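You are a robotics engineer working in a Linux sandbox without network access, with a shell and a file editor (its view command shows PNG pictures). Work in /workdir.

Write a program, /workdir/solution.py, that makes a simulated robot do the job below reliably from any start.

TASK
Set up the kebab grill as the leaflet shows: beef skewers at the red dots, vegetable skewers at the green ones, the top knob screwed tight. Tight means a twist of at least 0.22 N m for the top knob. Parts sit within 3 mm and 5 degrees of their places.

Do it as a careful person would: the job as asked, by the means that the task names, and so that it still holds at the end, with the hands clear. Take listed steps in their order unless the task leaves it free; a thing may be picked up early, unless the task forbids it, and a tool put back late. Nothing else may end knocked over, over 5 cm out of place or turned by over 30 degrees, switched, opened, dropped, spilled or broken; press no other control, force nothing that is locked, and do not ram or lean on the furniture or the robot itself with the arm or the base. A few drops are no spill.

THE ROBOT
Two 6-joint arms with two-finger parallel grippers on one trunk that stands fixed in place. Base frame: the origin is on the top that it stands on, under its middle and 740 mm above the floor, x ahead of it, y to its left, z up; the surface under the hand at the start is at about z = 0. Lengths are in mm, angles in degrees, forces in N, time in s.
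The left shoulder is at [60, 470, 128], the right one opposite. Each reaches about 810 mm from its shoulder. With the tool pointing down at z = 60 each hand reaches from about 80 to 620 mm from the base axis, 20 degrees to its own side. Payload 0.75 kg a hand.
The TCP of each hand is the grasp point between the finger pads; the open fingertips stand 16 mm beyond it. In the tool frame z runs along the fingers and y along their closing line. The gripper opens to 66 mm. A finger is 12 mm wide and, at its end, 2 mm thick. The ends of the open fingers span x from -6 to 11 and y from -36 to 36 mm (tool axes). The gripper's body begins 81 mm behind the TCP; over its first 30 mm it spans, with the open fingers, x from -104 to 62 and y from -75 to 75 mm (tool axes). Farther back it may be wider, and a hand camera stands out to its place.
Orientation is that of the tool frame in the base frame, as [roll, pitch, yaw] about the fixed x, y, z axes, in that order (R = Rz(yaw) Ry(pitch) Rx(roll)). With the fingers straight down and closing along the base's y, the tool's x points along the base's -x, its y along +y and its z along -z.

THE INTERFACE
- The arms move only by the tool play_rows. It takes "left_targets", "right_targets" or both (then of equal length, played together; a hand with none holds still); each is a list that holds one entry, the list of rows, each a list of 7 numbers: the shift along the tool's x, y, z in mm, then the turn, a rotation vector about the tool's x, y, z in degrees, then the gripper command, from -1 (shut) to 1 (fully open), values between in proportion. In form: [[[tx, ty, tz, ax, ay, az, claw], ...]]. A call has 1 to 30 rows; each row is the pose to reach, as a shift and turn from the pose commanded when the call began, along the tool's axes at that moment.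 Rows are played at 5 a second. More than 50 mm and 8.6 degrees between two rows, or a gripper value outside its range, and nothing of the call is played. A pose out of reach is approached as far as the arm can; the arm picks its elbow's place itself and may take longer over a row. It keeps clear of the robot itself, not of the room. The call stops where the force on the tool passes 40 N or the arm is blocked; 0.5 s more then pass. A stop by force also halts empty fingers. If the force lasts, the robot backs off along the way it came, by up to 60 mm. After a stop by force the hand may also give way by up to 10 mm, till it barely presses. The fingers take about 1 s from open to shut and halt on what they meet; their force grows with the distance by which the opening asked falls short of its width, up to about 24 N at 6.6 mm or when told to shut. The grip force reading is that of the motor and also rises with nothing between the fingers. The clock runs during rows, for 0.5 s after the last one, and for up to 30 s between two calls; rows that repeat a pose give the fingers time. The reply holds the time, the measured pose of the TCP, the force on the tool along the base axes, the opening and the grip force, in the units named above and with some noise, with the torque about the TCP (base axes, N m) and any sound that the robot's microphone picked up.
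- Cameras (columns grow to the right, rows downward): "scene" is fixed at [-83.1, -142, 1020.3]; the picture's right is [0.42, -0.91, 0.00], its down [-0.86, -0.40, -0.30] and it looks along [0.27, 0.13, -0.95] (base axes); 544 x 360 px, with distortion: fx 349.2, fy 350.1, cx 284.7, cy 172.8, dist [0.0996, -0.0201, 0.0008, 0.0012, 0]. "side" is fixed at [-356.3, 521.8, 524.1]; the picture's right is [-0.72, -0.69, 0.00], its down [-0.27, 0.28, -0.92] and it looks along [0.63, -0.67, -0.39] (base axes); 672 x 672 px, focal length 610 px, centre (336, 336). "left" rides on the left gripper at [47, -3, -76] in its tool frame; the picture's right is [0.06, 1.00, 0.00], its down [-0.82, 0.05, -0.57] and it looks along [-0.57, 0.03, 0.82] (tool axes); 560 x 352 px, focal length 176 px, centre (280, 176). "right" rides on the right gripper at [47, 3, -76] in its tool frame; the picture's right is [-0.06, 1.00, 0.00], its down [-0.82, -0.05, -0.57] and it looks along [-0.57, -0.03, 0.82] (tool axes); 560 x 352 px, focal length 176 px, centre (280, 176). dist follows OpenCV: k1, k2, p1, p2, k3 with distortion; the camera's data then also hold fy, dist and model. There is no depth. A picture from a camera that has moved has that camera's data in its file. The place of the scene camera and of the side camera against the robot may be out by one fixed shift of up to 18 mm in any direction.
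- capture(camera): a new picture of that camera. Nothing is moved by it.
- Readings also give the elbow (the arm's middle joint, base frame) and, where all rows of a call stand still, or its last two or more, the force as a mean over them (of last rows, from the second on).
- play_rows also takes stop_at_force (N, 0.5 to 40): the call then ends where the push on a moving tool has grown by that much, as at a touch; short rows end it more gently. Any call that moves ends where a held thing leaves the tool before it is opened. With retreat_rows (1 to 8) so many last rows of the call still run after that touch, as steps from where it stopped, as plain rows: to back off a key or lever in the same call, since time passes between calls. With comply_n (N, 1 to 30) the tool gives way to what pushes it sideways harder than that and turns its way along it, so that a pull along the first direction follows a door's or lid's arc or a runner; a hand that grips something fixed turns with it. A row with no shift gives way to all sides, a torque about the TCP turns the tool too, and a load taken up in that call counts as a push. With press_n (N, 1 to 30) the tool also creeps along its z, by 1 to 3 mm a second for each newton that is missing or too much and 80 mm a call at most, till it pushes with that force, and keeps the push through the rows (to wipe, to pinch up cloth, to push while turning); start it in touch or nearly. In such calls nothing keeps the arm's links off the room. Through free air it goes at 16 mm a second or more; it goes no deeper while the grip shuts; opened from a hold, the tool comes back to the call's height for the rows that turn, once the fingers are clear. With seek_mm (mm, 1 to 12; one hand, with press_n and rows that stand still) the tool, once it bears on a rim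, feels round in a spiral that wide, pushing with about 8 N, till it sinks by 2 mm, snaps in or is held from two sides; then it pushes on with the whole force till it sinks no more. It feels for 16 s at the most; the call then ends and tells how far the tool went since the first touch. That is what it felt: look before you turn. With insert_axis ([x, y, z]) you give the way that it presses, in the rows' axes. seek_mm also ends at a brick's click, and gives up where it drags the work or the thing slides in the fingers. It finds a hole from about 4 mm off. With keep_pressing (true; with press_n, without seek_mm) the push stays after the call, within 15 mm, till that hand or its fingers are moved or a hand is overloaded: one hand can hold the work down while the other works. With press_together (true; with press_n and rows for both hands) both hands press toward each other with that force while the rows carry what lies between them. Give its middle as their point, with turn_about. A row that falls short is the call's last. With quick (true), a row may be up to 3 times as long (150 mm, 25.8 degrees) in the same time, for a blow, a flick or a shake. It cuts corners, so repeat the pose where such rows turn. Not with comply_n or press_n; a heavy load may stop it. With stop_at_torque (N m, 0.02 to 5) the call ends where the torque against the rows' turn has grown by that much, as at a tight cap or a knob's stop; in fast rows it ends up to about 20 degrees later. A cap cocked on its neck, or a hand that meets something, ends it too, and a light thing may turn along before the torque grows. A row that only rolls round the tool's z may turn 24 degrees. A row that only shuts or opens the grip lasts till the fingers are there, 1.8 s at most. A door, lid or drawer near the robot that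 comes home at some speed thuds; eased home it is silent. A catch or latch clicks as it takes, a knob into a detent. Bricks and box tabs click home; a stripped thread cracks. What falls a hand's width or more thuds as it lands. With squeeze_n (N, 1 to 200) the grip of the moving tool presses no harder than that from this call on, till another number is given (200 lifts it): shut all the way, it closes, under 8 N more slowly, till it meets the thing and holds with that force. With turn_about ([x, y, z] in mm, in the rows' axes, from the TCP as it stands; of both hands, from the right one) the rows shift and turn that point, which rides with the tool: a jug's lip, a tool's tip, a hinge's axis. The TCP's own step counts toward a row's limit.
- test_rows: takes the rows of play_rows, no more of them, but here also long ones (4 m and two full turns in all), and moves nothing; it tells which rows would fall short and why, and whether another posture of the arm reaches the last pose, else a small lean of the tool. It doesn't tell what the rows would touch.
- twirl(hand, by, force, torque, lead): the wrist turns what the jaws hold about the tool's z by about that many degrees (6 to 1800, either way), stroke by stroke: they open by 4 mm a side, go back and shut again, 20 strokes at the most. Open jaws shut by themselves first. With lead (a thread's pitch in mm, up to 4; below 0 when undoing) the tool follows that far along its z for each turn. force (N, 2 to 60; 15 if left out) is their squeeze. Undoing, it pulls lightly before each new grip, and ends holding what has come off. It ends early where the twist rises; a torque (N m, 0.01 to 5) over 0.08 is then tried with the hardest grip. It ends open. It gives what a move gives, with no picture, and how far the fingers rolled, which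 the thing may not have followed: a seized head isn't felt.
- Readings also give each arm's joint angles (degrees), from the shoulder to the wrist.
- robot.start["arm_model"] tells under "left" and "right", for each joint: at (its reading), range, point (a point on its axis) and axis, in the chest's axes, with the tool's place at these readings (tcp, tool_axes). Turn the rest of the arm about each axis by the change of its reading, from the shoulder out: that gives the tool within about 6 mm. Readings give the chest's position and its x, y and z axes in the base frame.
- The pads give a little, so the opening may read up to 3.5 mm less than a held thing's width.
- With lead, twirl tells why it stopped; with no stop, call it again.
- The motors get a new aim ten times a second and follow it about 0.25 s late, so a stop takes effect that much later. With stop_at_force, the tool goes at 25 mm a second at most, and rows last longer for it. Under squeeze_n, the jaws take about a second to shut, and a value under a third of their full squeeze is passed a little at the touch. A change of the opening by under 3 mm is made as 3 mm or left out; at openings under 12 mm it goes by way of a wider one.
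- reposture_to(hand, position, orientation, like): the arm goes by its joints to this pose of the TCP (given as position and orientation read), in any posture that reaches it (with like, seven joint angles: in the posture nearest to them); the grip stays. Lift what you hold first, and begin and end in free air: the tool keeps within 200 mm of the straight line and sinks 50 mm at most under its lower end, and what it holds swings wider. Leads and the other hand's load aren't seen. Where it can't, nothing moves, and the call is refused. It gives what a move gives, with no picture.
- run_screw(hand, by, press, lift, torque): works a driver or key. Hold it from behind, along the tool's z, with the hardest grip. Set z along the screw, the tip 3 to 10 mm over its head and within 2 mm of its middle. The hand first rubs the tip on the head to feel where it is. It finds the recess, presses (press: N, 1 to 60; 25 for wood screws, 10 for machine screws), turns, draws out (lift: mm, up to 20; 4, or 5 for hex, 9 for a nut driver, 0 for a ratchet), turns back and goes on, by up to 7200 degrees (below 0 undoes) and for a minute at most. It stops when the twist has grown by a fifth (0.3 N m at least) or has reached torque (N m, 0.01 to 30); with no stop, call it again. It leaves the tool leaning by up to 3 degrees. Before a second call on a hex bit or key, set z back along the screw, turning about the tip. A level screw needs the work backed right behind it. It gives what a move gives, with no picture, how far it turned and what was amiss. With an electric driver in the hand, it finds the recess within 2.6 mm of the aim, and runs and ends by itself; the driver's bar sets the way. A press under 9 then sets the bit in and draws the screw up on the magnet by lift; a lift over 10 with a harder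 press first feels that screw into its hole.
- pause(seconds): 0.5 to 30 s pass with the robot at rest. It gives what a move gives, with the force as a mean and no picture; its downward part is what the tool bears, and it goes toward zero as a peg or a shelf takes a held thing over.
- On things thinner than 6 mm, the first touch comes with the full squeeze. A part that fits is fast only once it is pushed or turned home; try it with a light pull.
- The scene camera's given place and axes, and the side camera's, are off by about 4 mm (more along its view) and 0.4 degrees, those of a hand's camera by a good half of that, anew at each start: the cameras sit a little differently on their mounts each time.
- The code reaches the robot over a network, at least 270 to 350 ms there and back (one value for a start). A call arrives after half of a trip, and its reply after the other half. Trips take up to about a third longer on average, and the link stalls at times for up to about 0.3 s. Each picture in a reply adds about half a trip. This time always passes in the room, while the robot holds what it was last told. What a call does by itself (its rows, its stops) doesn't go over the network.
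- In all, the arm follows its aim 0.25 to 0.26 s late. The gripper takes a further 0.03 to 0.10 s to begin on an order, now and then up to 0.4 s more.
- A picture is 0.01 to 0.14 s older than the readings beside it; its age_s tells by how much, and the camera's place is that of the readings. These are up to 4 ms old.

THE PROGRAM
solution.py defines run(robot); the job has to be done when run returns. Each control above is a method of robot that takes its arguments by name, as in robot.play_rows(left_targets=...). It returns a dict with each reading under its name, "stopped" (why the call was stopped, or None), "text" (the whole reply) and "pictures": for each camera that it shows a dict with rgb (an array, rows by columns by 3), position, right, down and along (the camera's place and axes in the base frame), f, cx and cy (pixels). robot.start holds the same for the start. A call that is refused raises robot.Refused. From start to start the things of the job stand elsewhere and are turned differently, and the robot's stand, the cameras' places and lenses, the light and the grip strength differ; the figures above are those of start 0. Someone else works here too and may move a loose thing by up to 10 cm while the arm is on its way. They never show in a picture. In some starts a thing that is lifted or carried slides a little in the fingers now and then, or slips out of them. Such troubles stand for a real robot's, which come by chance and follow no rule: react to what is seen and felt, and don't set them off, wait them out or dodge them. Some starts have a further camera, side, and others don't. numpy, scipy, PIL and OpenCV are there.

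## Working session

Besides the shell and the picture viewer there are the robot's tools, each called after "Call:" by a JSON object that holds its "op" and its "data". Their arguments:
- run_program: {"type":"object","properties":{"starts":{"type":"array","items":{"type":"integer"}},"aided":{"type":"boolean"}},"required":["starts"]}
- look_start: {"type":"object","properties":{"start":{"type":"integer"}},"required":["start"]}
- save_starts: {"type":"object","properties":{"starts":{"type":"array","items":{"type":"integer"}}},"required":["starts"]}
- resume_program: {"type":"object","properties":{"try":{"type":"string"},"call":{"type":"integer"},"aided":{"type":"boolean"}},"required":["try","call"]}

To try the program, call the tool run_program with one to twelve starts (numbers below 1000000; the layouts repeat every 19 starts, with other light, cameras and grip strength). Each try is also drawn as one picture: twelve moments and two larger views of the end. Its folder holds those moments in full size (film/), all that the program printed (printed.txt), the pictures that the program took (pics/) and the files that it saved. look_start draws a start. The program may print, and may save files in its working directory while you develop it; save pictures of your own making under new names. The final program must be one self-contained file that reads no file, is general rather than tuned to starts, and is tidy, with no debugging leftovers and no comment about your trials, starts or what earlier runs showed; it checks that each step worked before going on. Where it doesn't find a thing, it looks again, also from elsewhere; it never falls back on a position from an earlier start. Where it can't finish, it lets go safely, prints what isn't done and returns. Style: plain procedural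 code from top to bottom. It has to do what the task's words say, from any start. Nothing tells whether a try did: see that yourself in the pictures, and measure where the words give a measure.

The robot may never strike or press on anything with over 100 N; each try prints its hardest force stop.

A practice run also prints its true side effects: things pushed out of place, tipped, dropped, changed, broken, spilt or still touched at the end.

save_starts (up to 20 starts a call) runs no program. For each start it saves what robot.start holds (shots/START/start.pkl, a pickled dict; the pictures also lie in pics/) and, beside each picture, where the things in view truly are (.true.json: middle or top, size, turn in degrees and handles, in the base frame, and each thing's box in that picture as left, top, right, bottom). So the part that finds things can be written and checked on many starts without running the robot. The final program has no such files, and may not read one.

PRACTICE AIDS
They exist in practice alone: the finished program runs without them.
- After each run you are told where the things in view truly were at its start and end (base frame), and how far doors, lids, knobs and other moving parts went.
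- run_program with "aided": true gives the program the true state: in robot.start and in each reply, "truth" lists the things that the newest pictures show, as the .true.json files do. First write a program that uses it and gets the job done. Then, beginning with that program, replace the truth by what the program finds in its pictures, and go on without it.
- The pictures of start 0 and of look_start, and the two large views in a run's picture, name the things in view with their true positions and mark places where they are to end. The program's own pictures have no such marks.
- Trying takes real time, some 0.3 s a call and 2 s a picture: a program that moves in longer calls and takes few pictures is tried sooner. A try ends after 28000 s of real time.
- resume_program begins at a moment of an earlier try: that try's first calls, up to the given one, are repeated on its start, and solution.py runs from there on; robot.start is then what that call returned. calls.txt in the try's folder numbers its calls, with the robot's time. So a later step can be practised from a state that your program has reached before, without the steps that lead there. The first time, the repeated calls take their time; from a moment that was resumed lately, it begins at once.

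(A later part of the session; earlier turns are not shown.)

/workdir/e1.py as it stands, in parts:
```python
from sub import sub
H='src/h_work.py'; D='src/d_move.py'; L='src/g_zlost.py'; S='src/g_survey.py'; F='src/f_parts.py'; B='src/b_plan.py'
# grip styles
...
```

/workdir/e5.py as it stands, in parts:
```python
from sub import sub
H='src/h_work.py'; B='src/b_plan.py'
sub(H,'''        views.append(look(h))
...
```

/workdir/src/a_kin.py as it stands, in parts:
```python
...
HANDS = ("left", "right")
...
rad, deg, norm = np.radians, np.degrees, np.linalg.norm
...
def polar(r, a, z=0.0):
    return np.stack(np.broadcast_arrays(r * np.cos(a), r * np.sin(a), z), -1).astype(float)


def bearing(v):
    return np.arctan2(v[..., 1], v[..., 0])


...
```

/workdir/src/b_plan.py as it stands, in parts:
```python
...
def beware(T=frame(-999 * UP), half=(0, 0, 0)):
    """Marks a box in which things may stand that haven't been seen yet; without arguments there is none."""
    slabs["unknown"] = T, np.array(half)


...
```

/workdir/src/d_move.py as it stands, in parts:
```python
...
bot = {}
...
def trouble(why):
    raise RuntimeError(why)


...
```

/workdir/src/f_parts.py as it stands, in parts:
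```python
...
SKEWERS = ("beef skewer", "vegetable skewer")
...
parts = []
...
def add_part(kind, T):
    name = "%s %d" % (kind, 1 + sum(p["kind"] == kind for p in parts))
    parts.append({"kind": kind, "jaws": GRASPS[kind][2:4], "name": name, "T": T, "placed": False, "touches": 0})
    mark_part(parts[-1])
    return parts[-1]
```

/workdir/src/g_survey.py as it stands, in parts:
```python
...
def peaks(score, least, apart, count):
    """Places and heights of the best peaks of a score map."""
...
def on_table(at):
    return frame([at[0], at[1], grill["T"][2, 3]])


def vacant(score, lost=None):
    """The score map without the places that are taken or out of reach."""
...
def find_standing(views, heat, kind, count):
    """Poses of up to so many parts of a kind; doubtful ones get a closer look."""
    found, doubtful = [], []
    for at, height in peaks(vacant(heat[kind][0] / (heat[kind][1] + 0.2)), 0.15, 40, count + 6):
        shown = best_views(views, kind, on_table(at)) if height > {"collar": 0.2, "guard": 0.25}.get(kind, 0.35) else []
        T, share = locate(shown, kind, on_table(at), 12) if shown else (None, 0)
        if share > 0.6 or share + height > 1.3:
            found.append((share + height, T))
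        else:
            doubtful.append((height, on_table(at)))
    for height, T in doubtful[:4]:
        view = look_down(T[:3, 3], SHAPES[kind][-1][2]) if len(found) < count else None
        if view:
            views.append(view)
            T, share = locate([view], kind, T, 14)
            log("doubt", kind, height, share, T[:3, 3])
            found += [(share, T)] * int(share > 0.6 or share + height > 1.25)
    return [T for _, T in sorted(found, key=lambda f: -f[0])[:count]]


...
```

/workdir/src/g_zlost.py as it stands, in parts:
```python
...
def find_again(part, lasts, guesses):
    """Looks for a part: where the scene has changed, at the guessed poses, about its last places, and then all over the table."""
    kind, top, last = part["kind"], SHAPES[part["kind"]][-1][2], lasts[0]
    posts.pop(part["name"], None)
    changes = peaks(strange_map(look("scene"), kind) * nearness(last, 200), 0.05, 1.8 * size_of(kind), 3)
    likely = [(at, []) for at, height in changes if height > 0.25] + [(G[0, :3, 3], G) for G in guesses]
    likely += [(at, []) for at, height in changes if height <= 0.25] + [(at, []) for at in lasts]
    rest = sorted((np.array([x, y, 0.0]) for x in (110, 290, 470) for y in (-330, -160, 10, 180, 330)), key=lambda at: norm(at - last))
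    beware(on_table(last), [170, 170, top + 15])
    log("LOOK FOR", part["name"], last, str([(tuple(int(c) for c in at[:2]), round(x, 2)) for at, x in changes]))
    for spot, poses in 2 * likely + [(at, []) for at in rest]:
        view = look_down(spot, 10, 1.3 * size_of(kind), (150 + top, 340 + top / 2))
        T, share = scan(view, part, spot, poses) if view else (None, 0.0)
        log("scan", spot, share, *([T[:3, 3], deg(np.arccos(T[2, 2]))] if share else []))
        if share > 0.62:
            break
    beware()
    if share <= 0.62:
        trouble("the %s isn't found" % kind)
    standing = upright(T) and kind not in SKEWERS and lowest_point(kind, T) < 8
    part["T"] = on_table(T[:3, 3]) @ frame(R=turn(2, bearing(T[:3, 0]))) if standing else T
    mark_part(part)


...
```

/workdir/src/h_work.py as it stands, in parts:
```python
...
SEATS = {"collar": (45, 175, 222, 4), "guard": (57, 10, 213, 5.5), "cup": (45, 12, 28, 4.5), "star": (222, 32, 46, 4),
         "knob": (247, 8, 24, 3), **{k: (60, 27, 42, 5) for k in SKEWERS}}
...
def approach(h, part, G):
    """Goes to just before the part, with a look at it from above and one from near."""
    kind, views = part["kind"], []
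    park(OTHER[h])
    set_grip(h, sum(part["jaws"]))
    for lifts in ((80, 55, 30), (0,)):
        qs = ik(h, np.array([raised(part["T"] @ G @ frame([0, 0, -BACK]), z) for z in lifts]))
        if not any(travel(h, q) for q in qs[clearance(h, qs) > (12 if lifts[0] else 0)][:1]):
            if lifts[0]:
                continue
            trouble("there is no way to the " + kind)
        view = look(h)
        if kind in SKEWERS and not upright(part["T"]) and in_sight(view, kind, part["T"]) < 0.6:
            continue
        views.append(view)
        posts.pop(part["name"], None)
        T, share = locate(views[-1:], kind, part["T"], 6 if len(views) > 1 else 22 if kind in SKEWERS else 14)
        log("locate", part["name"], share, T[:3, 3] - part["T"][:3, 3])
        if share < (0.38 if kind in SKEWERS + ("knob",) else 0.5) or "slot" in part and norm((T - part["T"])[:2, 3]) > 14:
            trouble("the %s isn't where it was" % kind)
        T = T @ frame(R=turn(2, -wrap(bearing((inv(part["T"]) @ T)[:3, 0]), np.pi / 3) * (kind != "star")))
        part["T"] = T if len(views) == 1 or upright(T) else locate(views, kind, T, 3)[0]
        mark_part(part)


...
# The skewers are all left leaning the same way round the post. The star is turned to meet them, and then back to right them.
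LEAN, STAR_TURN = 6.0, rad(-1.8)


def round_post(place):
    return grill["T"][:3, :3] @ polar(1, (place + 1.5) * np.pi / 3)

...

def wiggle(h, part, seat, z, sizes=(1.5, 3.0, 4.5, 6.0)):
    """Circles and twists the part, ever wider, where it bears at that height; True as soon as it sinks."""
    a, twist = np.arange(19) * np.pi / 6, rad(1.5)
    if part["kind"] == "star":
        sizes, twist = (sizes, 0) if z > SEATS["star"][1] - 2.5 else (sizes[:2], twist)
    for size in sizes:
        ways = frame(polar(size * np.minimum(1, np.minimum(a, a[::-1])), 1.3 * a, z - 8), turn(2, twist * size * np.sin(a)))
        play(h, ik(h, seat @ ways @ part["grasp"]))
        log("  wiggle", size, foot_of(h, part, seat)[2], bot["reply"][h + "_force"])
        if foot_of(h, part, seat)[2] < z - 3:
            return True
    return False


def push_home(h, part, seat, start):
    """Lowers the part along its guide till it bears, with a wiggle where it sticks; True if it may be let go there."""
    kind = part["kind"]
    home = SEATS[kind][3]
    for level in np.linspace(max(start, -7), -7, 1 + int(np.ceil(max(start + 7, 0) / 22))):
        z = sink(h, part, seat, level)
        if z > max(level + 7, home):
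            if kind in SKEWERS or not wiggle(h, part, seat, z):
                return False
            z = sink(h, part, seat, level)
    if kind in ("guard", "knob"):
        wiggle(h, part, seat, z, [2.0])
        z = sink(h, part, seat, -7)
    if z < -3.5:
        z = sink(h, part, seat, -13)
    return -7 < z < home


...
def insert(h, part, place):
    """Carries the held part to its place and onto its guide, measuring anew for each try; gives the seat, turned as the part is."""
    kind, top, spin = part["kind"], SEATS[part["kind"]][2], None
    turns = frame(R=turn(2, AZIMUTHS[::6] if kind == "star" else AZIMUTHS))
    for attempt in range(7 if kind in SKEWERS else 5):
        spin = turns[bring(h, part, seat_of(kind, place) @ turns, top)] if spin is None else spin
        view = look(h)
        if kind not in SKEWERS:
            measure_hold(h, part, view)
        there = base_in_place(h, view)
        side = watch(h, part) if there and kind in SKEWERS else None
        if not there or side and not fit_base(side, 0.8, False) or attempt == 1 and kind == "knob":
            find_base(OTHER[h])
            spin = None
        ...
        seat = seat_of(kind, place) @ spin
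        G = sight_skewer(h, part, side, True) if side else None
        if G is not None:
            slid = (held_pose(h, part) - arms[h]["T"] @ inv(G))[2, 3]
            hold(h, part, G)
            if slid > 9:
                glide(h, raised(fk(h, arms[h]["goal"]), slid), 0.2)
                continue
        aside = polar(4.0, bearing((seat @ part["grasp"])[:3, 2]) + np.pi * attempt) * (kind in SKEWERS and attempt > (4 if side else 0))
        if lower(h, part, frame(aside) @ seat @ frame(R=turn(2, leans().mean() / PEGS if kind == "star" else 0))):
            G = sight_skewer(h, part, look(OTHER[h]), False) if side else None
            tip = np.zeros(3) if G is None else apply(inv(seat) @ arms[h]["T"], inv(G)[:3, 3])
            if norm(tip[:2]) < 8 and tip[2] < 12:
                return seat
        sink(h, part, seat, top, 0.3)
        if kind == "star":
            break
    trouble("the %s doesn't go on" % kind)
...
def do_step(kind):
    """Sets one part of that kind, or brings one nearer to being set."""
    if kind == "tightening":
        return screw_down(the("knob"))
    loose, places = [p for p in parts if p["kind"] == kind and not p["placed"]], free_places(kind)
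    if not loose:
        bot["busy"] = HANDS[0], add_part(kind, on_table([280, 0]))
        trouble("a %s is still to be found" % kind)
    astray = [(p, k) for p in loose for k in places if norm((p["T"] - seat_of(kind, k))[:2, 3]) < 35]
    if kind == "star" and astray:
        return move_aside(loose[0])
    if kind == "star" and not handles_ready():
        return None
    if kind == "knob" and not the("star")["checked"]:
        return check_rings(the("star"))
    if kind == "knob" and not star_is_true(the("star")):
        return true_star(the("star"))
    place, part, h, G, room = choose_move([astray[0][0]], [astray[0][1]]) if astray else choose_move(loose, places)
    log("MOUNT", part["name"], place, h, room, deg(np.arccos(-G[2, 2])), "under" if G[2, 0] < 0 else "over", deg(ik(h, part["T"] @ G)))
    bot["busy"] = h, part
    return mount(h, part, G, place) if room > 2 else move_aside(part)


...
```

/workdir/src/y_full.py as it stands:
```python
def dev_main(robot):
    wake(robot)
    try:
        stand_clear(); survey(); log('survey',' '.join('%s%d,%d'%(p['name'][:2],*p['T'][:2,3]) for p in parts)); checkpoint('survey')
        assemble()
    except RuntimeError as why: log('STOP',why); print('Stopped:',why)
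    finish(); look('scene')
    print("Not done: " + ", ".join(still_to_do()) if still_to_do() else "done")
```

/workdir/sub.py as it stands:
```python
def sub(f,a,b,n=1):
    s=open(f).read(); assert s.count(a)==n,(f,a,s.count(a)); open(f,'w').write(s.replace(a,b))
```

```bash
cd /workdir && cat src/b_plan.py | sed -n 1,175p
```

```text
# ---------------------------------------------------------------- clearance and path planning

arms = {h: {} for h in HANDS}
posts = {}      # name -> upright cylinders as rows of x, y, radius, foot, top
slabs = {}      # name -> (frame, half sizes) of a box
dice = np.random.default_rng(0)

BODY = np.array([[x, y, -86, 16] for x in (-10, 10) for y in np.linspace(-61, 61, 8)]
                + [[53, 0, -82, 11], [35, 0, -86, 6], [24, 0, -97, 9], [-14, 0, -117, 30], [-26, 0, -96, 16],
                   [0, 0, -160, 42], [0, 0, -200, 42], [-55, 0, -124, 16]]
                + [[x, y, z, 19] for x, z in ((-80, -122), (-96, -113)) for y in (-10, 10)], float)
LEVERS = np.array([500, 500, 400, 150, 220, 100.0])


def beware(T=frame(-999 * UP), half=(0, 0, 0)):
    """Marks a box in which things may stand that haven't been seen yet; without arguments there is none."""
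    slabs["unknown"] = T, np.array(half)


def hand_balls(opening):
    """Balls (x, y, z, radius) that fill the fingers and the gripper, in the tool frame."""
    rows = []
    for z in (15, 11, 6, 0, -8, -17, -28, -40, -50, -64):
        grow = min(16 - z, 62) * 24 / 62
        r = 1 + grow / 2
        wide = max((6 + grow if z > -60 else 22) - r, 0)
        rows += [[x, s * (opening / 2 + r), z, r] for x in (-wide, 0, wide) for s in (-1, 1)]
    return np.vstack([rows, BODY])


def arm_balls(h, q, balls):
    """Centres and radii of the balls of the hand and the two links, for rows of joint angles."""
    elbow, wrist, _, _, _, R = chain(h, q)
    hand = apply(frame(wrist + TOOL * R[..., 2], R), balls[:, :3])
    t = np.linspace(0, 1, 8)[None, :-1, None]
    fore = elbow[:, None] + t * (wrist - elbow)[:, None]
    upper = elbow[:, None] + t[:, 1:6] * (SHOULDER[h] - elbow)[:, None]
    return np.concatenate([hand, fore, upper], 1), np.r_[balls[:, 3], 55, 48, 32, 30, 30, 38, 42, np.full(5, 48)]


def arm_posts(h, q=None):
    """The arm without its load, as upright cylinders."""
    C, radii = arm_balls(h, (arms[h]["q"] if q is None else q)[None], hand_balls(arms[h]["opening"]))
    return np.c_[C[0, :, :2], radii, C[0, :, 2] - radii, C[0, :, 2] + radii]


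def gap_to_posts(C, radii, rows):
    dr = np.hypot(C[..., 0, None] - rows[:, 0], C[..., 1, None] - rows[:, 1]) - rows[:, 2]
    dz = np.maximum(rows[:, 3] - C[..., 2, None], C[..., 2, None] - rows[:, 4])
    d = np.hypot(np.maximum(dr, 0), np.maximum(dz, 0)) + np.minimum(np.maximum(dr, dz), 0)
    return (d.min(-1) - radii).min(-1)


def joint_room(h, q):
    """How many degrees the joints are from the ends of their ranges, and the wrist from the waist's axis."""
    read = q - arms[h]["offset"]
    out = UPPER * np.sin(q[..., 1] + BEND) + FORE * np.sin(q[..., 1] + q[..., 2])
    return np.minimum(deg(np.minimum(read - JOINT_LOW, JOINT_HIGH - read).min(-1)), (out - 65) / 5)


def clearance(h, q, balls=None, skip=(), give=0.0):
    """Least gap between the arm with its load and all else, for rows of joint angles; -99 outside the joints' ranges."""
    q = np.atleast_2d(q)
    if len(q) > 120:
        return np.concatenate([clearance(h, some, balls, skip, give) for some in np.array_split(q, 1 + len(q) // 120)])
    gap = np.full(len(q), -99.0)
    ok = joint_room(h, q) >= -give
    if not ok.any():
        return gap
    if balls is None:
        balls = np.vstack([hand_balls(arms[h]["opening"]), arms[h]["load"]])
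    C, radii = arm_balls(h, q[ok], balls)
    C = C.astype(np.float32)
    n = len(balls)
    least = (C[..., 2] - radii).min(1)
    rows = np.array([r for name, group in posts.items() if name not in skip for r in group], np.float32)
    least = np.minimum(least, gap_to_posts(C, radii, rows))
    least = np.minimum(least, gap_to_posts(C[:, :n], radii[:n], np.array(
        [[*SHOULDER[h][:2], 108, 0, 20], [*SHOULDER[h][:2], 70, 0, 175]], np.float32)))
    for name, (T, half) in slabs.items():
        if name not in skip:
            d = np.abs((C - T[:3, 3].astype(np.float32)) @ T[:3, :3].astype(np.float32)) - half
            least = np.minimum(least, (norm(np.maximum(d, 0), axis=-1) + np.minimum(d.max(-1), 0) - radii).min(1))
    big = np.flatnonzero(radii[:n] > 8)
    own = norm(C[:, big, None] - C[:, None, [n + 1, n + 2, n + 3, n + 4, n + 7, n + 8, n + 9, n + 10]], axis=-1)
    least = np.minimum(least, 5 * (own - radii[big, None] - 30).min((1, 2)))
    mate = OTHER[h]
    if mate not in skip:
        D, sizes = arm_balls(mate, arms[mate]["q"][None], np.vstack([hand_balls(arms[mate]["opening"]), arms[mate]["load"]]))
        D, sizes = D[0, sizes > 4].astype(np.float32), sizes[sizes > 4]
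        square = (C * C).sum(-1)[..., None] + (D * D).sum(-1) - 2 * C @ D.T
        least = np.minimum(least, ((np.sqrt(np.maximum(square, 0)) - sizes).min(-1) - radii).min(1) - 15)
    gap[ok] = least
    return gap


def find_path(h, start, goal, joints_of, weights, low, high, margin=20.0):
    """Joint angles along a clear path between two configurations, or None."""
    ends = np.array([start, goal])
    give = max(0.1 - joint_room(h, joints_of(ends)[0]), 0)
    slack = np.minimum(clearance(h, joints_of(ends), give=give), margin) - 1.5
    if slack[1] < -20:
        return None

    def between(a, b, step=12.0):
        return np.linspace(a, b, int(norm((b - a) * weights) / step) + 2)

    def clear(a, b, ease=1.0):
        c = between(a, b)
        q = joints_of(c)
        if np.abs(np.diff(q, axis=0)).max() > 0.5:
            return False
        need = np.minimum((slack + 0.15 * norm((c[:, None] - ends) * weights, axis=-1)).min(1), ease * margin)
        return all((clearance(h, q[k::4], give=give) >= need[k::4]).all() for k in (2, 0, 1, 3) if k < len(q))

    route = [start, goal] if clear(start, goal) else None
    trees = [[(start, -1)], [(goal, -1)]]
    for n in range(0 if route else 800):
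        tree, mate, ease = trees[n % 2], trees[1 - n % 2], np.clip(1.15 - n / 1000, 0.65, 1)
        aim = dice.uniform(low, high)
        if n % 3:
            aim = np.clip(ends[0] + dice.uniform() * (ends[1] - ends[0]) + dice.normal(0, 130, len(aim)) / weights, low, high)
        i = int(np.argmin([norm((c - aim) * weights) for c, _ in tree]))
        aim = tree[i][0] + (aim - tree[i][0]) * min(1, dice.uniform(50, 220) / norm((aim - tree[i][0]) * weights))
        if not clear(tree[i][0], aim, ease):
            continue
        tree.append((aim, i))
        j = int(np.argmin([norm((c - aim) * weights) for c, _ in mate]))
        if clear(aim, mate[j][0], ease):
            halves = []
            for t, k in ((tree, len(tree) - 1), (mate, j)):
                halves.append([])
                while k >= 0:
                    halves[-1].append(t[k][0])
                    k = t[k][1]
            route = halves[n % 2][::-1] + halves[1 - n % 2]
            break
    if route is None:
        return None
    for _ in range(30 if len(route) > 2 else 0):
        i, j = sorted(dice.choice(len(route) - 1, 2, replace=False))
        a = route[i] + dice.uniform() * (route[i + 1] - route[i])
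        b = route[j] + dice.uniform() * (route[j + 1] - route[j])
        if clear(a, b):
            route = route[:i + 1] + [a, b] + route[j + 1:]
    return joints_of(np.vstack([start] + [between(a, b, 5.0)[1:] for a, b in zip(route, route[1:])]))


def free_path(h, q, margin=20.0):
    return find_path(h, arms[h]["q"], q, lambda c: c, LEVERS, JOINT_LOW, JOINT_HIGH, margin)


def level_path(h, T, margin=20.0):
    """A path on which the tool turns about the vertical alone, so that its load stays upright."""
    now = fk(h, arms[h]["q"])
    spin = T[:3, :3] @ now[:3, :3].T
    angle = np.arctan2(spin[1, 0] - spin[0, 1], spin[0, 0] + spin[1, 1])
    lean = rotvec(turn(2, -angle) @ spin)
    for total in (angle, angle - np.sign(angle) * 2 * np.pi):
        start, goal = np.r_[now[:3, 3], 0, 0], np.r_[T[:3, 3], total, 1]

        def joints_of(c):
            return ik(h, frame(c[:, :3], turn(2, c[:, 3]) @ Rotation.from_rotvec(c[:, 4:] * lean).as_matrix() @ now[:3, :3]))

        low = np.r_[np.minimum(start, goal)[:3] - [200, 200, 20], min(total, 0) - 1, 0]
        high = np.r_[np.maximum(start, goal)[:3] + [200, 200, 220], max(total, 0) + 1, 1]
        path = find_path(h, start, goal, joints_of, np.array([1, 1, 1, 170, 1 + 200 * norm(lean)]), low, high, margin)
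        if path is not None:
            return path
    return None
```

```bash
cd /workdir && for f in runs/0{15,16,17,18,19,20,21}_*/log.txt; do awk -v f=$f '/LOOK FOR/{g=($6=="guard")} g&&/ scan /{print f, $0}' $f; done | cut -c1-170 | head -40; echo; cat runs/021_start1007/log.txt | awk '/MOUNT guard/{p=1} /MOUNT cup/{p=0} p' | cut -c1-150 | head -90
```

```text
runs/021_start1002/log.txt 107 314s p34 scan [360.  -97.5   0. ] 0.71 [ 349.9 -139.8   23.1] 90.69

105 305s p31 MOUNT guard 1 None right 20.96 50.00 over [ 47.2  44.   49.8  26.6  41.6 144.4]
109 318s p32 locate guard 1 0.78 [1.3 1.  0.1]
111 321s p33 locate guard 1 0.79 [-0.8 -0.8  0.2]
114 326s p33 shut [-0.2  0.2 -2.5] 43.80 33.10
115 329s p33 bring True 20.59 [ 49.8  -0.9  66.2  18.   67.6 158.6]
117 333s p34 hold guard 0.74 [-1.2 -0.3  0.4] [-0.3  0.  -0. ]
117 333s p34 note None
117 333s p34 base 0.96 98 [ 0.9 -0.1  0.2 -0.1]
118 335s p34   at 213.00 [  0.9   0.2 210.4] [2.6 3.8 2.6]
120 339s p34   at 191.11 [  0.7  -1.7 190.4] [3.  3.4 1.3]
121 341s p34   at 169.22 [ -0.3  -0.2 167.9] [2.7 2.9 1.4]
122 343s p34   at 147.33 [ -0.2   0.5 147.2] [1.8 2.  0.9]
123 346s p34   at 125.44 [ -0.6  -0.6 124.3] [3.6 2.4 1.1]
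124 348s p34   at 103.56 [ -0.6  -0.4 103.4] [2.9 2.2 0.8]
125 350s p34   at 81.67 [-0.7 -0.8 81.3] [2.3 3.2 0.3]
126 352s p34   at 59.78 [-1.1  1.  60.4] [ 0.  -0.4  0.8]
127 354s p34   at 37.89 [-2.4  0.4 39.4] [ 0.3 -0.3  0.7]
128 357s p34   at 16.00 [-2.4  0.6 16.6] [-0.2  0.7  0.5]
131 361s p34   at -1.00 [ 4.2  6.8 12. ] [0.1 0.6 8.3]
132 365s p34   wiggle 1.50 12.39 [0.6 1.2 4. ]
133 370s p34   wiggle 3.00 12.21 [2.  0.6 2.8]
134 375s p34   wiggle 4.50 12.16 [3.1 0.9 3.6]
135 379s p34   wiggle 6.00 11.97 [2.7 0.6 3.8]
136 385s p34   at 213.00 [  3.5  -1.6 213.1] [-2.3 -3.1 -3.9]
137 385s p35 hold guard 0.75 [ 1.  -0.1 -0.5] [ 0.1 -0.8  0. ]
137 385s p35 note None
137 385s p35 base 0.85 110 [-0.1  0.3  0.2  0.1]
138 387s p35   at 213.00 [  1.8  -0.3 213.1] [2.1 2.6 1.8]
141 392s p35   at 191.11 [ -0.1  -0.8 191.1] [2.9 3.2 2.2]
142 394s p35   at 169.22 [  0.3  -1.2 168.8] [2.4 3.7 0.6]
143 396s p35   at 147.33 [  0.9  -0.7 146.9] [2.9 2.7 1.8]
144 398s p35   at 125.44 [ -0.2  -1.3 125.6] [2.1 2.7 0.8]
145 401s p35   at 103.56 [ -1.3  -0.4 104.3] [1.7 2.8 1. ]
146 403s p35   at 81.67 [-0.4 -0.  82.8] [1.9 1.5 0.5]
147 405s p35   at 59.78 [-1.7  0.8 59.5] [0.5 0.6 1.2]
148 407s p35   at 37.89 [-0.4  1.5 38.7] [0.5 1.4 0.3]
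149 410s p35   at 16.00 [ 0.1  0.4 17.3] [-0.4  0.4  1.1]
150 412s p35   at -1.00 [ 3.2  6.2 11. ] [0.6 0.9 8.2]
151 416s p35   wiggle 1.50 10.76 [0.5 0.7 4.7]
152 421s p35   wiggle 3.00 10.86 [2.7 2.6 2.2]
153 426s p35   wiggle 4.50 10.77 [3.1 1.2 1.9]
154 430s p35   wiggle 6.00 10.61 [2.7 3.9 2.4]
155 436s p35   at 213.00 [ -0.   -1.4 213.4] [-1.9 -2.9 -3.9]
156 436s p36 hold guard 0.85 [ 0.8 -0.1 -4. ] [ 0.2  0.3 -0. ]
156 436s p36 note None
156 436s p36 base 0.95 103 [-0.   0.2  0.1 -0.1]
157 439s p36   at 213.00 [  1.   -0.9 212.3] [-1.5 -3.  -4.9]
158 441s p36   at 191.11 [ -0.8  -0.3 189.7] [2.5 3.8 1.9]
159 444s p36   at 169.22 [ -0.4  -0.2 167.9] [3.1 2.9 2.4]
160 446s p36   at 147.33 [ -0.7  -0.4 146.5] [2.6 3.  1.2]
161 448s p36   at 125.44 [ -0.2  -0.5 124.8] [1.7 3.4 0.8]
162 450s p36   at 103.56 [ -0.3  -0.7 104.3] [2.8 3.  2.2]
163 453s p36   at 81.67 [-1.9  0.1 81.8] [2.4 3.4 1.4]
164 455s p36   at 59.78 [-1.3  0.5 60.1] [-0.3 -0.3  0.8]
165 457s p36   at 37.89 [-1.6  1.  38.5] [-0.4 -0.4  0.4]
166 459s p36   at 16.00 [-1.2 -0.1 16.6] [ 0.4 -0.1  0.2]
171 466s p36   at -1.00 [ 5.5  7.6 12.1] [1.4 0.7 8.5]
172 470s p36   wiggle 1.50 12.41 [2.4 2.6 4. ]
173 475s p36   wiggle 3.00 11.81 [2.7 2.3 2.6]
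174 480s p36   wiggle 4.50 11.80 [2.3 2.  2.3]
175 484s p36   wiggle 6.00 12.00 [2.2 1.1 2.4]
176 490s p36   at 213.00 [  4.8  -1.1 213.7] [-2.5 -3.1 -4.4]
177 490s p37 hold guard 0.78 [ 0.2 -0.  -0. ] [-0.2 -1.3 -0. ]
177 490s p37 note None
177 490s p37 base 0.92 111 [-0.   0.   0.2  0.1]
178 492s p37   at 213.00 [  2.1   0.3 212.3] [2.2 3.8 2.8]
180 496s p37   at 191.11 [  2.4  -0.8 189.8] [1.7 3.7 1.9]
181 498s p37   at 169.22 [  2.4  -1.5 169. ] [2.2 2.9 2.6]
182 500s p37   at 147.33 [  2.3  -1.4 147.9] [2.3 3.  0.8]
183 503s p37   at 125.44 [  0.2   0.3 125.1] [2.3 3.7 1.1]
184 505s p37   at 103.56 [  0.5   0.6 103.7] [2.5 1.8 0.2]
185 507s p37   at 81.67 [-0.2 -0.7 80.7] [ 2.3  3.3 -0.4]
186 509s p37   at 59.78 [ 1.3  0.5 60.5] [-0.4 -0.1 -0.1]
187 512s p37   at 37.89 [ 1.6  0.8 38.7] [ 0.8 -0.5  1.3]
188 514s p37   at 16.00 [ 2.6  0.5 17.1] [-0.5 -0.7  1.1]
190 517s p37   at -1.00 [0.7 2.2 3.8] [-0.8 -0.6  4.2]
191 518s p37   at -7.00 [2.4 5.6 3.3] [0.4 0.5 8.7]
192 523s p37   wiggle 2.00 3.28 [2.3 1.7 3.7]
193 524s p37   at -7.00 [2.9 6.1 3.3] [-1.2 -1.   6. ]
194 525s p37   at 0.00 [-0.   1.5  3.1] [-0.7 -0.6 -1.6]
197 529s p38 LEFT guard 1 0.78 [-0.5 -0.9  1.2] 0.00
197 529s p38 base 0.96 105 [-0.6 -0.8 -0.   0. ]
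197 529s p38 CHECKPOINT stepawk: fatal: cannot open file `runs/015_*/log.txt' for reading: No such file or directory
awk: fatal: cannot open file `runs/016_*/log.txt' for reading: No such file or directory
awk: fatal: cannot open file `runs/017_*/log.txt' for reading: No such file or directory
awk: fatal: cannot open file `runs/018_*/log.txt' for reading: No such file or directory
```

```bash
cd /workdir && cat > e22.py <<'EOF'
from sub import sub
f='src/g_survey.py'
sub(f,'''    found, doubtful = [], []
    for at, height in peaks(vacant(heat''','''    found, doubtful, fair = [], [], []
    for at, height in peaks(vacant(heat''')
sub(f,'''            found += [(share, T)] * int(share > 0.6 or share + height > 1.25)
    return [T for _, T in sorted(found, key=lambda f: -f[0])[:count]]''','''            found += [(share, T)] * int(share > 0.6 or share + height > 1.25)
            fair += [(share, T)] * int(kind == "guard" and share > 0.45)
    return [T for _, T in sorted(found or fair, key=lambda f: -f[0])[:count]]''')
f='src/g_zlost.py'
sub(f,'''    beware(on_table(last), [170, 170, top + 15])
''','''    reach, enough = 300 if part.get("unseen") else 170, 0.55 if kind == "guard" else 0.62
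    beware(on_table(last), [reach, reach, top + 15])
''')
sub(f,'''        if share > 0.62:
            break
    beware()
    if share <= 0.62:
        trouble("the %s isn't found" % kind)
''','''        if share > enough:
            break
    beware()
    if share <= enough:
        trouble("the %s isn't found" % kind)
    part["unseen"] = False
''')
f='src/h_work.py'
sub(f,'''        if share < (0.38 if kind in SKEWERS + ("knob",) else 0.5) or "slot" in part and norm((T - part["T"])[:2, 3]) > 14:
''','''        least = 0.38 if kind in SKEWERS + ("knob",) else 0.45 if kind == "guard" else 0.5
        if share < least or "slot" in part and norm((T - part["T"])[:2, 3]) > 14:
''')
sub(f,'''    if not loose:
        bot["busy"] = HANDS[0], add_part(kind, on_table([280, 0]))
        trouble("a %s is still to be found" % kind)
''','''    # An unseen guard is tall enough to be in the arms' way, so it is looked for before all else.
    for missing in ["guard"] * all(p["kind"] != "guard" for p in parts) + [kind] * (not loose):
        bot["busy"] = HANDS[0], add_part(missing, on_table([280, 0]))
        parts[-1]["unseen"] = True
        trouble("a %s is still to be found" % missing)
''')
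sub(f,'''        sizes, twist = (sizes, 0) if z > SEATS["star"][1] - 2.5 else (sizes[:2], twist)
''','''        sizes, twist = (sizes, 0) if z > SEATS["star"][1] - 2.5 else (sizes[:2], twist)
''')
sub(f,'''            if kind in SKEWERS or not wiggle(h, part, seat, z):
                return False
''','''            if kind in SKEWERS or not wiggle(h, part, seat, z, (2.0, 4.0, 6.0, 8.0, 10.0) if kind == "guard" else WIGGLES):
                return False
''')
sub(f,'''def wiggle(h, part, seat, z, sizes=(1.5, 3.0, 4.5, 6.0)):''','''def wiggle(h, part, seat, z, sizes=WIGGLES):''')
sub(f,'''LEAN, STAR_TURN = 6.0, rad(-1.8)
''','''LEAN, STAR_TURN = 6.0, rad(-1.8)
WIGGLES = (1.5, 3.0, 4.5, 6.0)
# how far aside the foot of a long part is aimed at each try, and at what angle from the way in which its place is least sure
ASIDES = ((0, 0), (0, 0), (3, 0), (3, 180), (3, 90), (3, 270), (5.5, 0), (5.5, 180))
''')
sub(f,'''    for attempt in range(7 if kind in SKEWERS else 5):
        spin''','''    for attempt, (far, angle) in enumerate(ASIDES if kind in SKEWERS + ("guard",) else [(0, 0)] * 5):
        spin''')
sub(f,'''        aside = polar(4.0, bearing((seat @ part["grasp"])[:3, 2]) + np.pi * attempt) * (kind in SKEWERS and attempt > (4 if side else 0))
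''','''        aside = polar(far, bearing((seat - side["T"])[:3, 3] if side else (seat @ part["grasp"])[:3, 2]) + rad(angle))
''')
EOF
python e22.py && grep -n "def polar" -A6 src/a_kin.py && ./mk.sh src/x_dev.py src/y_full.py && python dry.py 3 7 2>&1 | cut -c1-600
```

```text
63:def polar(r, a, z=0.0):
64-    return np.stack(np.broadcast_arrays(r * np.cos(a), r * np.sin(a), z), -1).astype(float)
65-
66-
67-def bearing(v):
68-    return np.arctan2(v[..., 1], v[..., 0])
69-
2329 solution.py
3 co:r46o/7 gu:r50o/21 cu:l25o/16 cu:l42o/20 cu:r25o/16 cu:r25o/16 cu:r25o/16 cu:r25o/16 be:l35u/18 (1.0 185 0.84) be:l25u/20 (1.0 235 0.61) be:l25u/20 (1.0 162 0.16) ve:l35u/11 (1.0 181 1.02) ve:l25u/19 (1.0 190 0.90) ve:l25u/27 (0.8 255 0.30) (1.0 164 0.64) (1.0 193 0.64) st:l30u/7 (1.0 149 0.64) (1.0 203 0.58) kn:r20o/12 range 119 't get tight sim 1284 cpu 46s
MB 159.516
7 co:r46o/7 gu:l50o/18 cu:l25o/16 cu:l25o/16 cu:l25o/16 cu:r25o/16 cu:r25o/16 cu:r25o/16 be:l25u/20 (1.0 166 0.75) be:l25u/18 (1.0 200 1.01) be:l25u/19 (1.0 274 0.32) ve:l25u/12 (1.0 196 0.92) ve:l25u/19 (1.0 178 0.84) ve:l25u/21 (NONE) (1.0 183 0.64) (1.0 246 0.52) st:l20u/13 (1.0 155 0.64) (1.0 216 0.51) kn:r28o/12 range 169 't get tight sim 1263 cpu 32s
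MB 163.68
```

```bash
cd /workdir && cat src/a_kin.py src/c_see.py src/e_cal.py
```

```text
import numpy as np
import cv2
from scipy import ndimage
from scipy.optimize import least_squares
from scipy.spatial.transform import Rotation

# ---------------------------------------------------------------- geometry and kinematics

HANDS = ("left", "right")
OTHER = {"left": "right", "right": "left"}
SHOULDER = {"left": np.array([60.0, 470.0, 128.0]), "right": np.array([60.0, -470.0, 128.0])}
UPPER, BEND, FORE, TOOL = 305.85, np.radians(11.227), 300.0, 199.7
JOINT_LOW = np.radians([-168, -85, 27, -168, 14, -170.0])
JOINT_HIGH = np.radians([168, 66, 143, 168, 121, 170.0])
UP = np.array([0.0, 0.0, 1.0])
rad, deg, norm = np.radians, np.degrees, np.linalg.norm


def turn(axis, a):
    """Rotations by the angles a about coordinate axis 0, 1 or 2."""
    a = np.asarray(a, float)
    i, j = (axis + 1) % 3, (axis + 2) % 3
    R = np.zeros(a.shape + (3, 3))
    R[..., axis, axis] = 1
    R[..., i, i] = R[..., j, j] = np.cos(a)
    R[..., j, i] = np.sin(a)
    R[..., i, j] = -np.sin(a)
    return R


def frame(p=(0, 0, 0), R=np.eye(3)):
    p = np.asarray(p, float)
    T = np.zeros(np.broadcast_shapes(p.shape[:-1], R.shape[:-2]) + (4, 4))
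    T[..., :3, :3], T[..., :3, 3], T[..., 3, 3] = R, p, 1
    return T


def inv(T):
    return np.linalg.inv(T)


def apply(T, P):
    return np.asarray(P, float) @ np.swapaxes(T[..., :3, :3], -1, -2) + (T[:3, 3] if T.ndim == 2 else T[:, None, :3, 3])


def rotvec(R):
    return Rotation.from_matrix(R).as_rotvec()


def nudge(x):
    """Frame from a shift and a rotation vector."""
    return frame(x[:3], cv2.Rodrigues(np.array(x[3:6], float))[0])


def wrap(a, period=2 * np.pi):
    return (a + period / 2) % period - period / 2


def unit(v):
    return v / np.maximum(norm(v, axis=-1, keepdims=True), 1e-9)


def polar(r, a, z=0.0):
    return np.stack(np.broadcast_arrays(r * np.cos(a), r * np.sin(a), z), -1).astype(float)


def bearing(v):
    return np.arctan2(v[..., 1], v[..., 0])


def chain(h, q):
    """Elbow and wrist places and the rotations of upper arm, forearm, wrist and tool."""
    q = np.asarray(q, float)
    R1 = turn(2, q[..., 0]) @ turn(1, q[..., 1])
    R2 = R1 @ turn(1, q[..., 2]) @ turn(2, q[..., 3])
    R3 = R2 @ turn(1, q[..., 4])
    elbow = SHOULDER[h] + UPPER * (R1 @ np.array([np.sin(BEND), 0, np.cos(BEND)]))
    return elbow, elbow + FORE * R2[..., 2], R1, R2, R3, R3 @ turn(2, q[..., 5])


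def fk(h, q):
    _, wrist, _, _, _, R = chain(h, q)
    return frame(wrist + TOOL * R[..., 2], R)


def ik(h, T):
    """Elbow-up joint angles for tool poses; out of reach the elbow comes out straight."""
    w = T[..., :3, 3] - TOOL * T[..., :3, 2] - SHOULDER[h]
    c = np.clip(((w * w).sum(-1) - UPPER ** 2 - FORE ** 2) / (2 * UPPER * FORE), -1, 1)
    e = np.arccos(c)
    s = np.arctan2(np.hypot(w[..., 0], w[..., 1]), w[..., 2]) - np.arctan2(FORE * np.sin(e), UPPER + FORE * c)
    M = np.swapaxes(turn(2, bearing(w)) @ turn(1, s + e), -1, -2) @ T[..., :3, :3]
    return np.stack([bearing(w), s - BEND, e + BEND, np.arctan2(M[..., 1, 2], M[..., 0, 2]),
                     np.arccos(np.clip(M[..., 2, 2], -1, 1)), np.arctan2(M[..., 2, 1], -M[..., 2, 0])], -1)


def jacobian(h, q, point=None):
    elbow, wrist, R1, R2, R3, R = chain(h, q)
    point = wrist + TOOL * R[:, 2] if point is None else point
    axes = np.array([UP, R1[:, 1], R1[:, 1], R2[:, 2], R2[:, 1], R3[:, 2]])
    at = np.array([SHOULDER[h], SHOULDER[h], elbow, wrist, wrist, wrist])
    return np.vstack([np.cross(axes, point - at).T, axes.T])


def tool_axes(azimuth, tilt, roll=0.0):
    """Tool pointing down with its tip swung toward the azimuth; at roll 0 its camera hangs underneath."""
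    return turn(2, azimuth) @ turn(1, np.pi - np.asarray(tilt)) @ turn(2, roll)


def read_pose(reply, h):
    return frame(reply[h + "_position"], Rotation.from_euler("xyz", reply[h + "_orientation"], degrees=True).as_matrix())


# ---------------------------------------------------------------- pictures and edge fitting

RED, LIGHT, COOL = np.array([1.0, -1, 0]), np.array([0.3, 0.4, 0.3]), np.array([-1.0, 0, 1])


def make_view(picture):
    u, _, vt = np.linalg.svd(np.array([picture["right"], picture["down"], picture["along"]], float).T)
    rgb = np.asarray(picture["rgb"], np.float32)
    return {"rgb": rgb, "T": frame(picture["position"], u @ vt), "dist": picture.get("dist"),
            "f": np.array([picture["f"], picture.get("fy", picture["f"])]),
            "c": np.array([picture["cx"], picture["cy"]]) - 0.5, "open": np.ones(rgb.shape[:2], np.float32)}


def project(view, P, T=None):
    T = view["T"] if T is None else T
    C = (np.asarray(P, float) - T[:3, 3]) @ T[:3, :3]
    n = np.clip(C[..., :2] / np.maximum(C[..., 2:], 1e-3), -30, 30)
    if view["dist"] is not None:
        k1, k2, p1, p2, k3 = view["dist"]
        x, y = n[..., 0], n[..., 1]
        r = np.minimum(x * x + y * y, 1.9)
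        g = 1 + r * (k1 + r * (k2 + r * k3))
        n = np.stack([x * g + 2 * p1 * x * y + p2 * (r + 2 * x * x), y * g + p1 * (r + 2 * y * y) + 2 * p2 * x * y], -1)
    return n * view["f"] + view["c"]


def sample(image, uv):
    flat = uv.reshape(-1, 2).astype(np.float32)
    padded = np.concatenate([flat, np.zeros((1024 - len(flat) % 1024, 2), np.float32)]).reshape(-1, 1024, 2)
    values = cv2.remap(image, padded, None, cv2.INTER_LINEAR, borderMode=cv2.BORDER_CONSTANT)
    return values.reshape((-1,) + image.shape[2:])[:len(flat)].reshape(uv.shape[:-1] + image.shape[2:])


def cover(view, P, grow=2, T=None):
    """Marks what lies behind the convex hull of the points as unseen."""
    hull = cv2.convexHull(np.round(project(view, P, T)).astype(np.int32))
    cv2.fillConvexPoly(view["open"], hull, 0)
    cv2.polylines(view["open"], [hull], True, 0, 2 * grow + 1)


def cover_fingers(view, mount, opening):
    for s in (-1, 1):
        rings = [[[x, s * (opening / 2 + y), z] for x in (-w, w) for y in (0, t)]
                 for z, w, t in ((16, 6, 2), (-46, 30, 26), (-66, 22, 26))]
        cover(view, rings[0] + rings[1], 4, mount)
        cover(view, rings[1] + rings[2], 8, mount)


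def unblocked(eye, P, rows):
    """Whether the sight lines to the points miss the upright cylinders."""
    rows = np.asarray(rows, float).reshape(-1, 5)
    d, o = (P - eye)[:, None], eye[:2] - rows[:, :2]
    a, b = (d[..., :2] ** 2).sum(-1) + 1e-9, (d[..., :2] * o).sum(-1)
    square = b * b - a * ((o * o).sum(-1) - rows[:, 2] ** 2)
    root, dz = np.sqrt(np.maximum(square, 0)), np.where(np.abs(d[..., 2]) < 1e-6, 1e-6, d[..., 2])
    t0, t1 = (rows[:, 3] - eye[2]) / dz, (rows[:, 4] - eye[2]) / dz
    enter = np.maximum(np.maximum((-b - root) / a, np.minimum(t0, t1)), 0)
    leave = np.minimum(np.minimum((-b + root) / a, np.maximum(t0, t1)), 1)
    return ~((square > 0) & ((leave - enter) * norm(d, axis=-1) > 1.5)).any(1)


def ring(r, z, n, colour=None, at=(0, 0), side=0, eye=None):
    """Edge points of a level circle as rows of place, tangent, outward direction and the colour that falls outward."""
    a = (np.arange(n) + 0.5) * 2 * np.pi / n
    rows = np.hstack([polar(r, a, z) + [at[0], at[1], 0], polar(1, a + np.pi / 2), polar(1, a),
                      np.tile(np.zeros(3) if colour is None else colour, (n, 1))])
    return rows[side * ((eye - rows[:, :3]) * rows[:, 6:9]).sum(1) > 0] if side else rows


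def flanks(r, z0, z1, n, eye, colour=None, at=(0, 0)):
    """Edge points on the two outlines of an upright cylinder, as seen from the eye."""
    d = eye[:2] - at
    n = n if norm(d) > 1.1 * r else 0
    a = np.repeat(bearing(d) + np.array([-1, 1]) * np.arccos(min(r / norm(d), 1)), n)
    return np.hstack([polar(r, a, np.tile(np.linspace(z0, z1, n), 2)) + [at[0], at[1], 0], np.tile(UP, (2 * n, 1)), polar(1, a),
                      np.tile(np.zeros(3) if colour is None else colour, (2 * n, 1))])


def edge_profiles(view, T, edges, reach):
    """Picture places, outward normals and edge strength along these normals; T is the camera in the edges' frame."""
    uv, ahead, outside = project(view, edges[:, :3] + 0.2 * np.stack([0 * edges[:, :3], edges[:, 3:6], edges[:, 6:9]]), T)
    along = unit(ahead - uv)
    normal = along[:, ::-1] * [1, -1]
    normal *= np.where(((outside - uv) * normal).sum(1) < 0, -1, 1)[:, None]
    steps = np.arange(-reach - 1, reach + 1.1, 0.5)
    line = uv[:, None] + steps[:, None] * normal[:, None]
    profile = sum(sample(view["rgb"], line + k * along[:, None]) for k in (-0.8, 0, 0.8)) / 3
    fall = profile[:, :-2] - profile[:, 2:]
    strength = np.where(edges[:, 9:].any(1)[:, None], (fall * edges[:, None, 9:]).sum(-1), norm(fall, axis=-1) / 1.7)
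    return uv, normal, strength * (ndimage.minimum_filter1d(sample(view["open"], line), 5)[:, 1:-1] > 0.99)


def find_edges(view, T, edges, reach, least=3.0):
    """The edges that were found, where they are in the picture, their normals and weights."""
    uv, normal, strength = edge_profiles(view, T, edges, reach)
    steps = np.arange(-reach - 0.5, reach + 0.6, 0.5)
    mid, low, high = strength[:, 1:-1], strength[:, :-2], strength[:, 2:]
    peaks = np.where((mid >= low) & (mid > high) & (low != 0) & (high != 0), mid, 0)
    k = np.argmax(peaks * np.exp(-0.5 * (steps[1:-1] / (0.7 * reach)) ** 2), 1)
    i = np.arange(len(k))
    offset = steps[1:-1][k] + 0.25 * (low - high)[i, k] / np.minimum((low + high - 2 * mid)[i, k], -1e-6)
    good = peaks[i, k] > least
    return edges[good], (uv + offset[:, None] * normal)[good], normal[good], np.minimum(peaks[i, k] / (4 * least), 1)[good]


def fit(shots, x0, spread, reaches=(3, 2, 1.5, 1.5), noise=0.35):
    """Fits x so that model edges meet those of the pictures.

    A shot is a view, a function of x that gives the camera in the model's frame, and a function of that camera
    that gives the edges. Returns x, its information matrix, the share of the edges in view that agree, and how many are in view."""
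    x, spread = np.array(x0, float), np.array(spread, float)
    for reach in reaches:
        found, total = [], 0
        for view, camera, model in shots:
            edges = model(camera(x))
            edges = edges[sample(view["open"], project(view, edges[:, :3], camera(x))) > 0.99]
            total += len(edges)
            if len(edges):
                found.append((view, camera) + find_edges(view, camera(x), edges, reach))
        if sum(len(f[2]) for f in found) < 6:
            return x, np.zeros((len(x), len(x))), 0.0, total
        weight = np.concatenate([f[5] for f in found])

        def miss(x):
            return np.concatenate([((project(v, e[:, :3], camera(x)) - uv) * n).sum(1) for v, camera, e, uv, n, _ in found])

        r = miss(x)
        J = np.stack([(miss(x + step) - r) * 100 for step in np.diag(spread / 100)], 1)
        u = np.zeros(len(x))
        for _ in range(6):
            w = weight / (1 + ((r + J @ u) / (0.3 * reach)) ** 2) ** 2 / noise ** 2
            H = (J.T * w) @ J
            u = -np.linalg.solve(H + np.eye(len(x)), J.T @ (w * r) + (x - x0) / spread)
        x = x + u * spread
    return x, H / np.outer(spread, spread), (np.abs(miss(x)) < 0.7).sum() / total, total


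def best_shift(view, T, edges, reach):
    """The shift of the picture, in pixels, at which it shows most of the edges, and how well it shows them."""
    edges = edges[sample(view["open"], project(view, edges[:, :3], T)) > 0.99]
    if len(edges) < 6:
        return np.zeros(2), 0.0
    uv, normal, _ = edge_profiles(view, T, edges, 0)
    smooth = cv2.GaussianBlur(view["rgb"], (0, 0), 1.2)
    slope = np.stack([cv2.Sobel(smooth, -1, 1, 0), cv2.Sobel(smooth, -1, 0, 1)], -1) / -8
    slope = np.pad(slope * view["open"][..., None, None], ((reach, reach), (reach, reach), (0, 0), (0, 0)))
    score = np.zeros((2 * reach + 1, 2 * reach + 1))
    for (u, v), n, colour in zip(np.round(uv).astype(int), normal, edges[:, 9:]):
        fall = slope[v:v + 2 * reach + 1, u:u + 2 * reach + 1] @ n
        s = np.maximum(fall @ colour, 0) if colour.any() else norm(fall, axis=-1) / 1.7
        score += s / (s + 6)
    return np.array(np.unravel_index(np.argmax(score), score.shape))[::-1] - reach, score.max() / len(edges)


def swing(view, T, point, shift):
    """The small turn of the camera that moves the point by that shift in the picture."""
    uv = project(view, point, T)
    a, b = (unit(np.r_[(p - view["c"]) / view["f"], 1]) for p in (uv, uv + shift))
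    return np.cross(b, a)
# ---------------------------------------------------------------- the base, and setting the arms right against it

PLATE, RIM, DOTS, PEGS, POST_TOP, STUD_TOP = 45.0, 101.0, 93.9, 60.0, 220.0, 254.0
grill = {"T": np.eye(4), "on": {"post": [[0, 0, 12, 0, POST_TOP]]}}


def base_edges(T, dots=True):
    eye = T[:3, 3]
    edges = [ring(RIM + 0.2, PLATE, 90, LIGHT, side=1, eye=eye), ring(RIM - 0.3, PLATE, 90, 0.7 * COOL + 0.6 * LIGHT, side=-1, eye=eye)]
    if len(grill["on"]) == 1:
        edges += [flanks(12, 60, 205, 12, eye), ring(12, PLATE, 16, side=1, eye=eye)]
    if dots:
        edges += [ring(5.4, PLATE, 14, RED * (1.5 if k % 2 else -1.5), polar(DOTS, k * np.pi / 3)) for k in range(6)]
    edges = np.vstack(edges)
    return edges[unblocked(eye, edges[:, :3], np.vstack(list(grill["on"].values())) - [0, 0, 0.2, 0, 0])]


def dot_angle(view, T):
    """How far the green dots are turned from the base's x axis."""
    a = rad(np.arange(360))
    uv = project(view, polar(np.array([[DOTS - 2], [DOTS], [DOTS + 2]]), a, PLATE), T)
    seen = sample(view["open"], uv) > 0.99
    red = sample(view["rgb"], uv) @ RED
    red = np.clip((red - np.median(red[seen] if seen.any() else 0)) * seen, -25, 25).sum(0).reshape(3, 120).sum(0)
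    return wrap(rad(np.argmax(ndimage.uniform_filter1d(np.roll(red, 60) - red, 6, mode="wrap"))), rad(120))


def sight_base(view, guess, rough):
    """The camera's pose against the base and how sure it is, from one picture; None if the base isn't seen."""
    start, middle, best = inv(guess) @ view["T"], np.array([0, 0, PLATE]), (0.55, None)
    spread = [15, 15, 15, 0.08, 0.08, 0.08]
    for roll in rad([0, -4, 4, -8, 8] if rough else [0]):
        T = start
        if rough:
            T = T @ nudge(np.r_[0, 0, 0, roll * unit(apply(inv(T), middle))])
            T = T @ nudge(np.r_[0, 0, 0, swing(view, T, middle, best_shift(view, T, base_edges(T, False), 36)[0])])
            T = T @ nudge(fit([(view, lambda x: T @ nudge(x), lambda C: base_edges(C, False))], np.zeros(6), spread, (8, 6, 4, 3, 2))[0])
            T = frame(R=turn(2, -dot_angle(view, T))) @ T
        x, H, share, _ = fit([(view, lambda x: T @ nudge(x), base_edges)], np.zeros(6), spread)
        if share > best[0]:
            doubt = 2 * np.linalg.inv(H + np.diag(np.power(spread, -2.0))) + np.diag([0.09] * 3 + [2e-6] * 3)
            best = (share, (T @ nudge(x), np.linalg.inv(np.linalg.cholesky(doubt))))
        if share > 0.75:
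            break
    return best[1]


def correct_arm(h, offset, mount):
    arms[h].update(goal=arms[h]["goal"] + offset - arms[h]["offset"], offset=offset, mount=mount)
    note_reply(bot["reply"])


def solve_arms(views, guess):
    """Joint offsets, camera mounts and the base's place that fit all sights of the base; returns the misfit of each."""
    spread = np.r_[25, 25, 3, 2.0, np.tile(np.r_[rad([1.5, 0.5, 0.6, 3, 3, 3]), 2, 2, 2, rad([0.25] * 3)], 2)]

    def unpack(u):
        x = u * spread
        return guess @ nudge(np.r_[x[:3], 0, 0, x[3]]), {
            h: (p[:6], arms[h]["given mount"] @ nudge(p[6:])) for h, p in zip(HANDS, x[4:].reshape(2, 12))}

    def misfit(u):
        B, own = unpack(u)
        E = np.array([inv(B @ v["sight"][0]) @ fk(v["hand"], v["read"] + own[v["hand"]][0]) @ own[v["hand"]][1] for v in views])
        return np.einsum("kij,kj->ki", np.array([v["sight"][1] for v in views]), np.c_[E[:, :3, 3], rotvec(E[:, :3, :3])])

    u = least_squares(lambda u: np.r_[misfit(u).ravel(), u], np.zeros(28), max_nfev=8).x
    u = least_squares(lambda u: np.r_[misfit(u).ravel(), u], u, loss="soft_l1", f_scale=2, max_nfev=12).x
    grill["T"], own = unpack(u)
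    for h in HANDS:
        correct_arm(h, *own[h])
    for view in views:
        place_view(view)
    return np.sqrt((misfit(u) ** 2).mean(1))


def mark_base(room=0.0):
    rows = np.array([[0, 0, 103, 0, PLATE], [0, 0, 4, 0, STUD_TOP]] + [[*polar(PEGS, k * np.pi / 3)[:2], 4, 0, PLATE + 13] for k in range(6)], float)
    for name, group in [("base", rows), *grill["on"].items()]:
        group = np.array(group, float)
        posts[name] = np.c_[apply(grill["T"], group[:, :3] * [1, 1, 0])[:, :2], group[:, 2] + room, group[:, 3:] + grill["T"][2, 3]]


def calibrate(count=7):
    """Looks at the base from many sides with both hands, to learn where the hands truly are; None if the base doesn't stay put."""
    views, guess = [], grill["T"]
    for h in HANDS:
        taken, misses = [], 0
        while len(taken) < count and misses < 4:
            sure = len(taken) >= 3
            middle = apply(grill["T"], [0, 0, PLATE + 25])
            qs = viewpoints(h, middle, middle + polar(dice.uniform(50, 230, 400), dice.uniform(-np.pi, np.pi, 400), dice.uniform(130 if sure else 230, 330, 400)))
            qs = qs[clearance(h, qs) > (28 if sure else 36)]
            novelty = norm((qs[:, None] - np.array(taken or [arms[h]["q"]])) * [2, 1.5, 1.5, 1, 1.5, 0.5], axis=-1).min(1)
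            misses += 1
            if not len(qs) or not travel(h, qs[np.argmax(novelty) if taken else np.argmin(novelty)], 24 if sure else 30):
                continue
            view = look(h)
            view["sight"] = sight_base(view, grill["T"], True)
            if view["sight"] is None:
                continue
            off = norm((view["T"] @ inv(view["sight"][0]))[:3, 3] - grill["T"][:3, 3])
            log("sight", h, off)
            if off > (90, 70, 45, 30)[min(len(taken), 3)]:
                break
            misses -= 1
            taken.append(arms[h]["q"])
            views.append(view)
            solve_arms(views, guess)
            mark_base(0 if len(views) > 2 else 15)
        park(h)
        at = spot_base(add_shades(look("scene")))
        if len(taken) < 5 or at is None or norm((at - guess[:3, 3])[:2]) > 8:
            return None
    for view in views:
        view["sight"] = sight_base(view, grill["T"], False) or view["sight"]
    misfit = solve_arms(views, guess)
    log("misfit", misfit)
    mark_base()
    return views if np.median(misfit) < 3 else None
```

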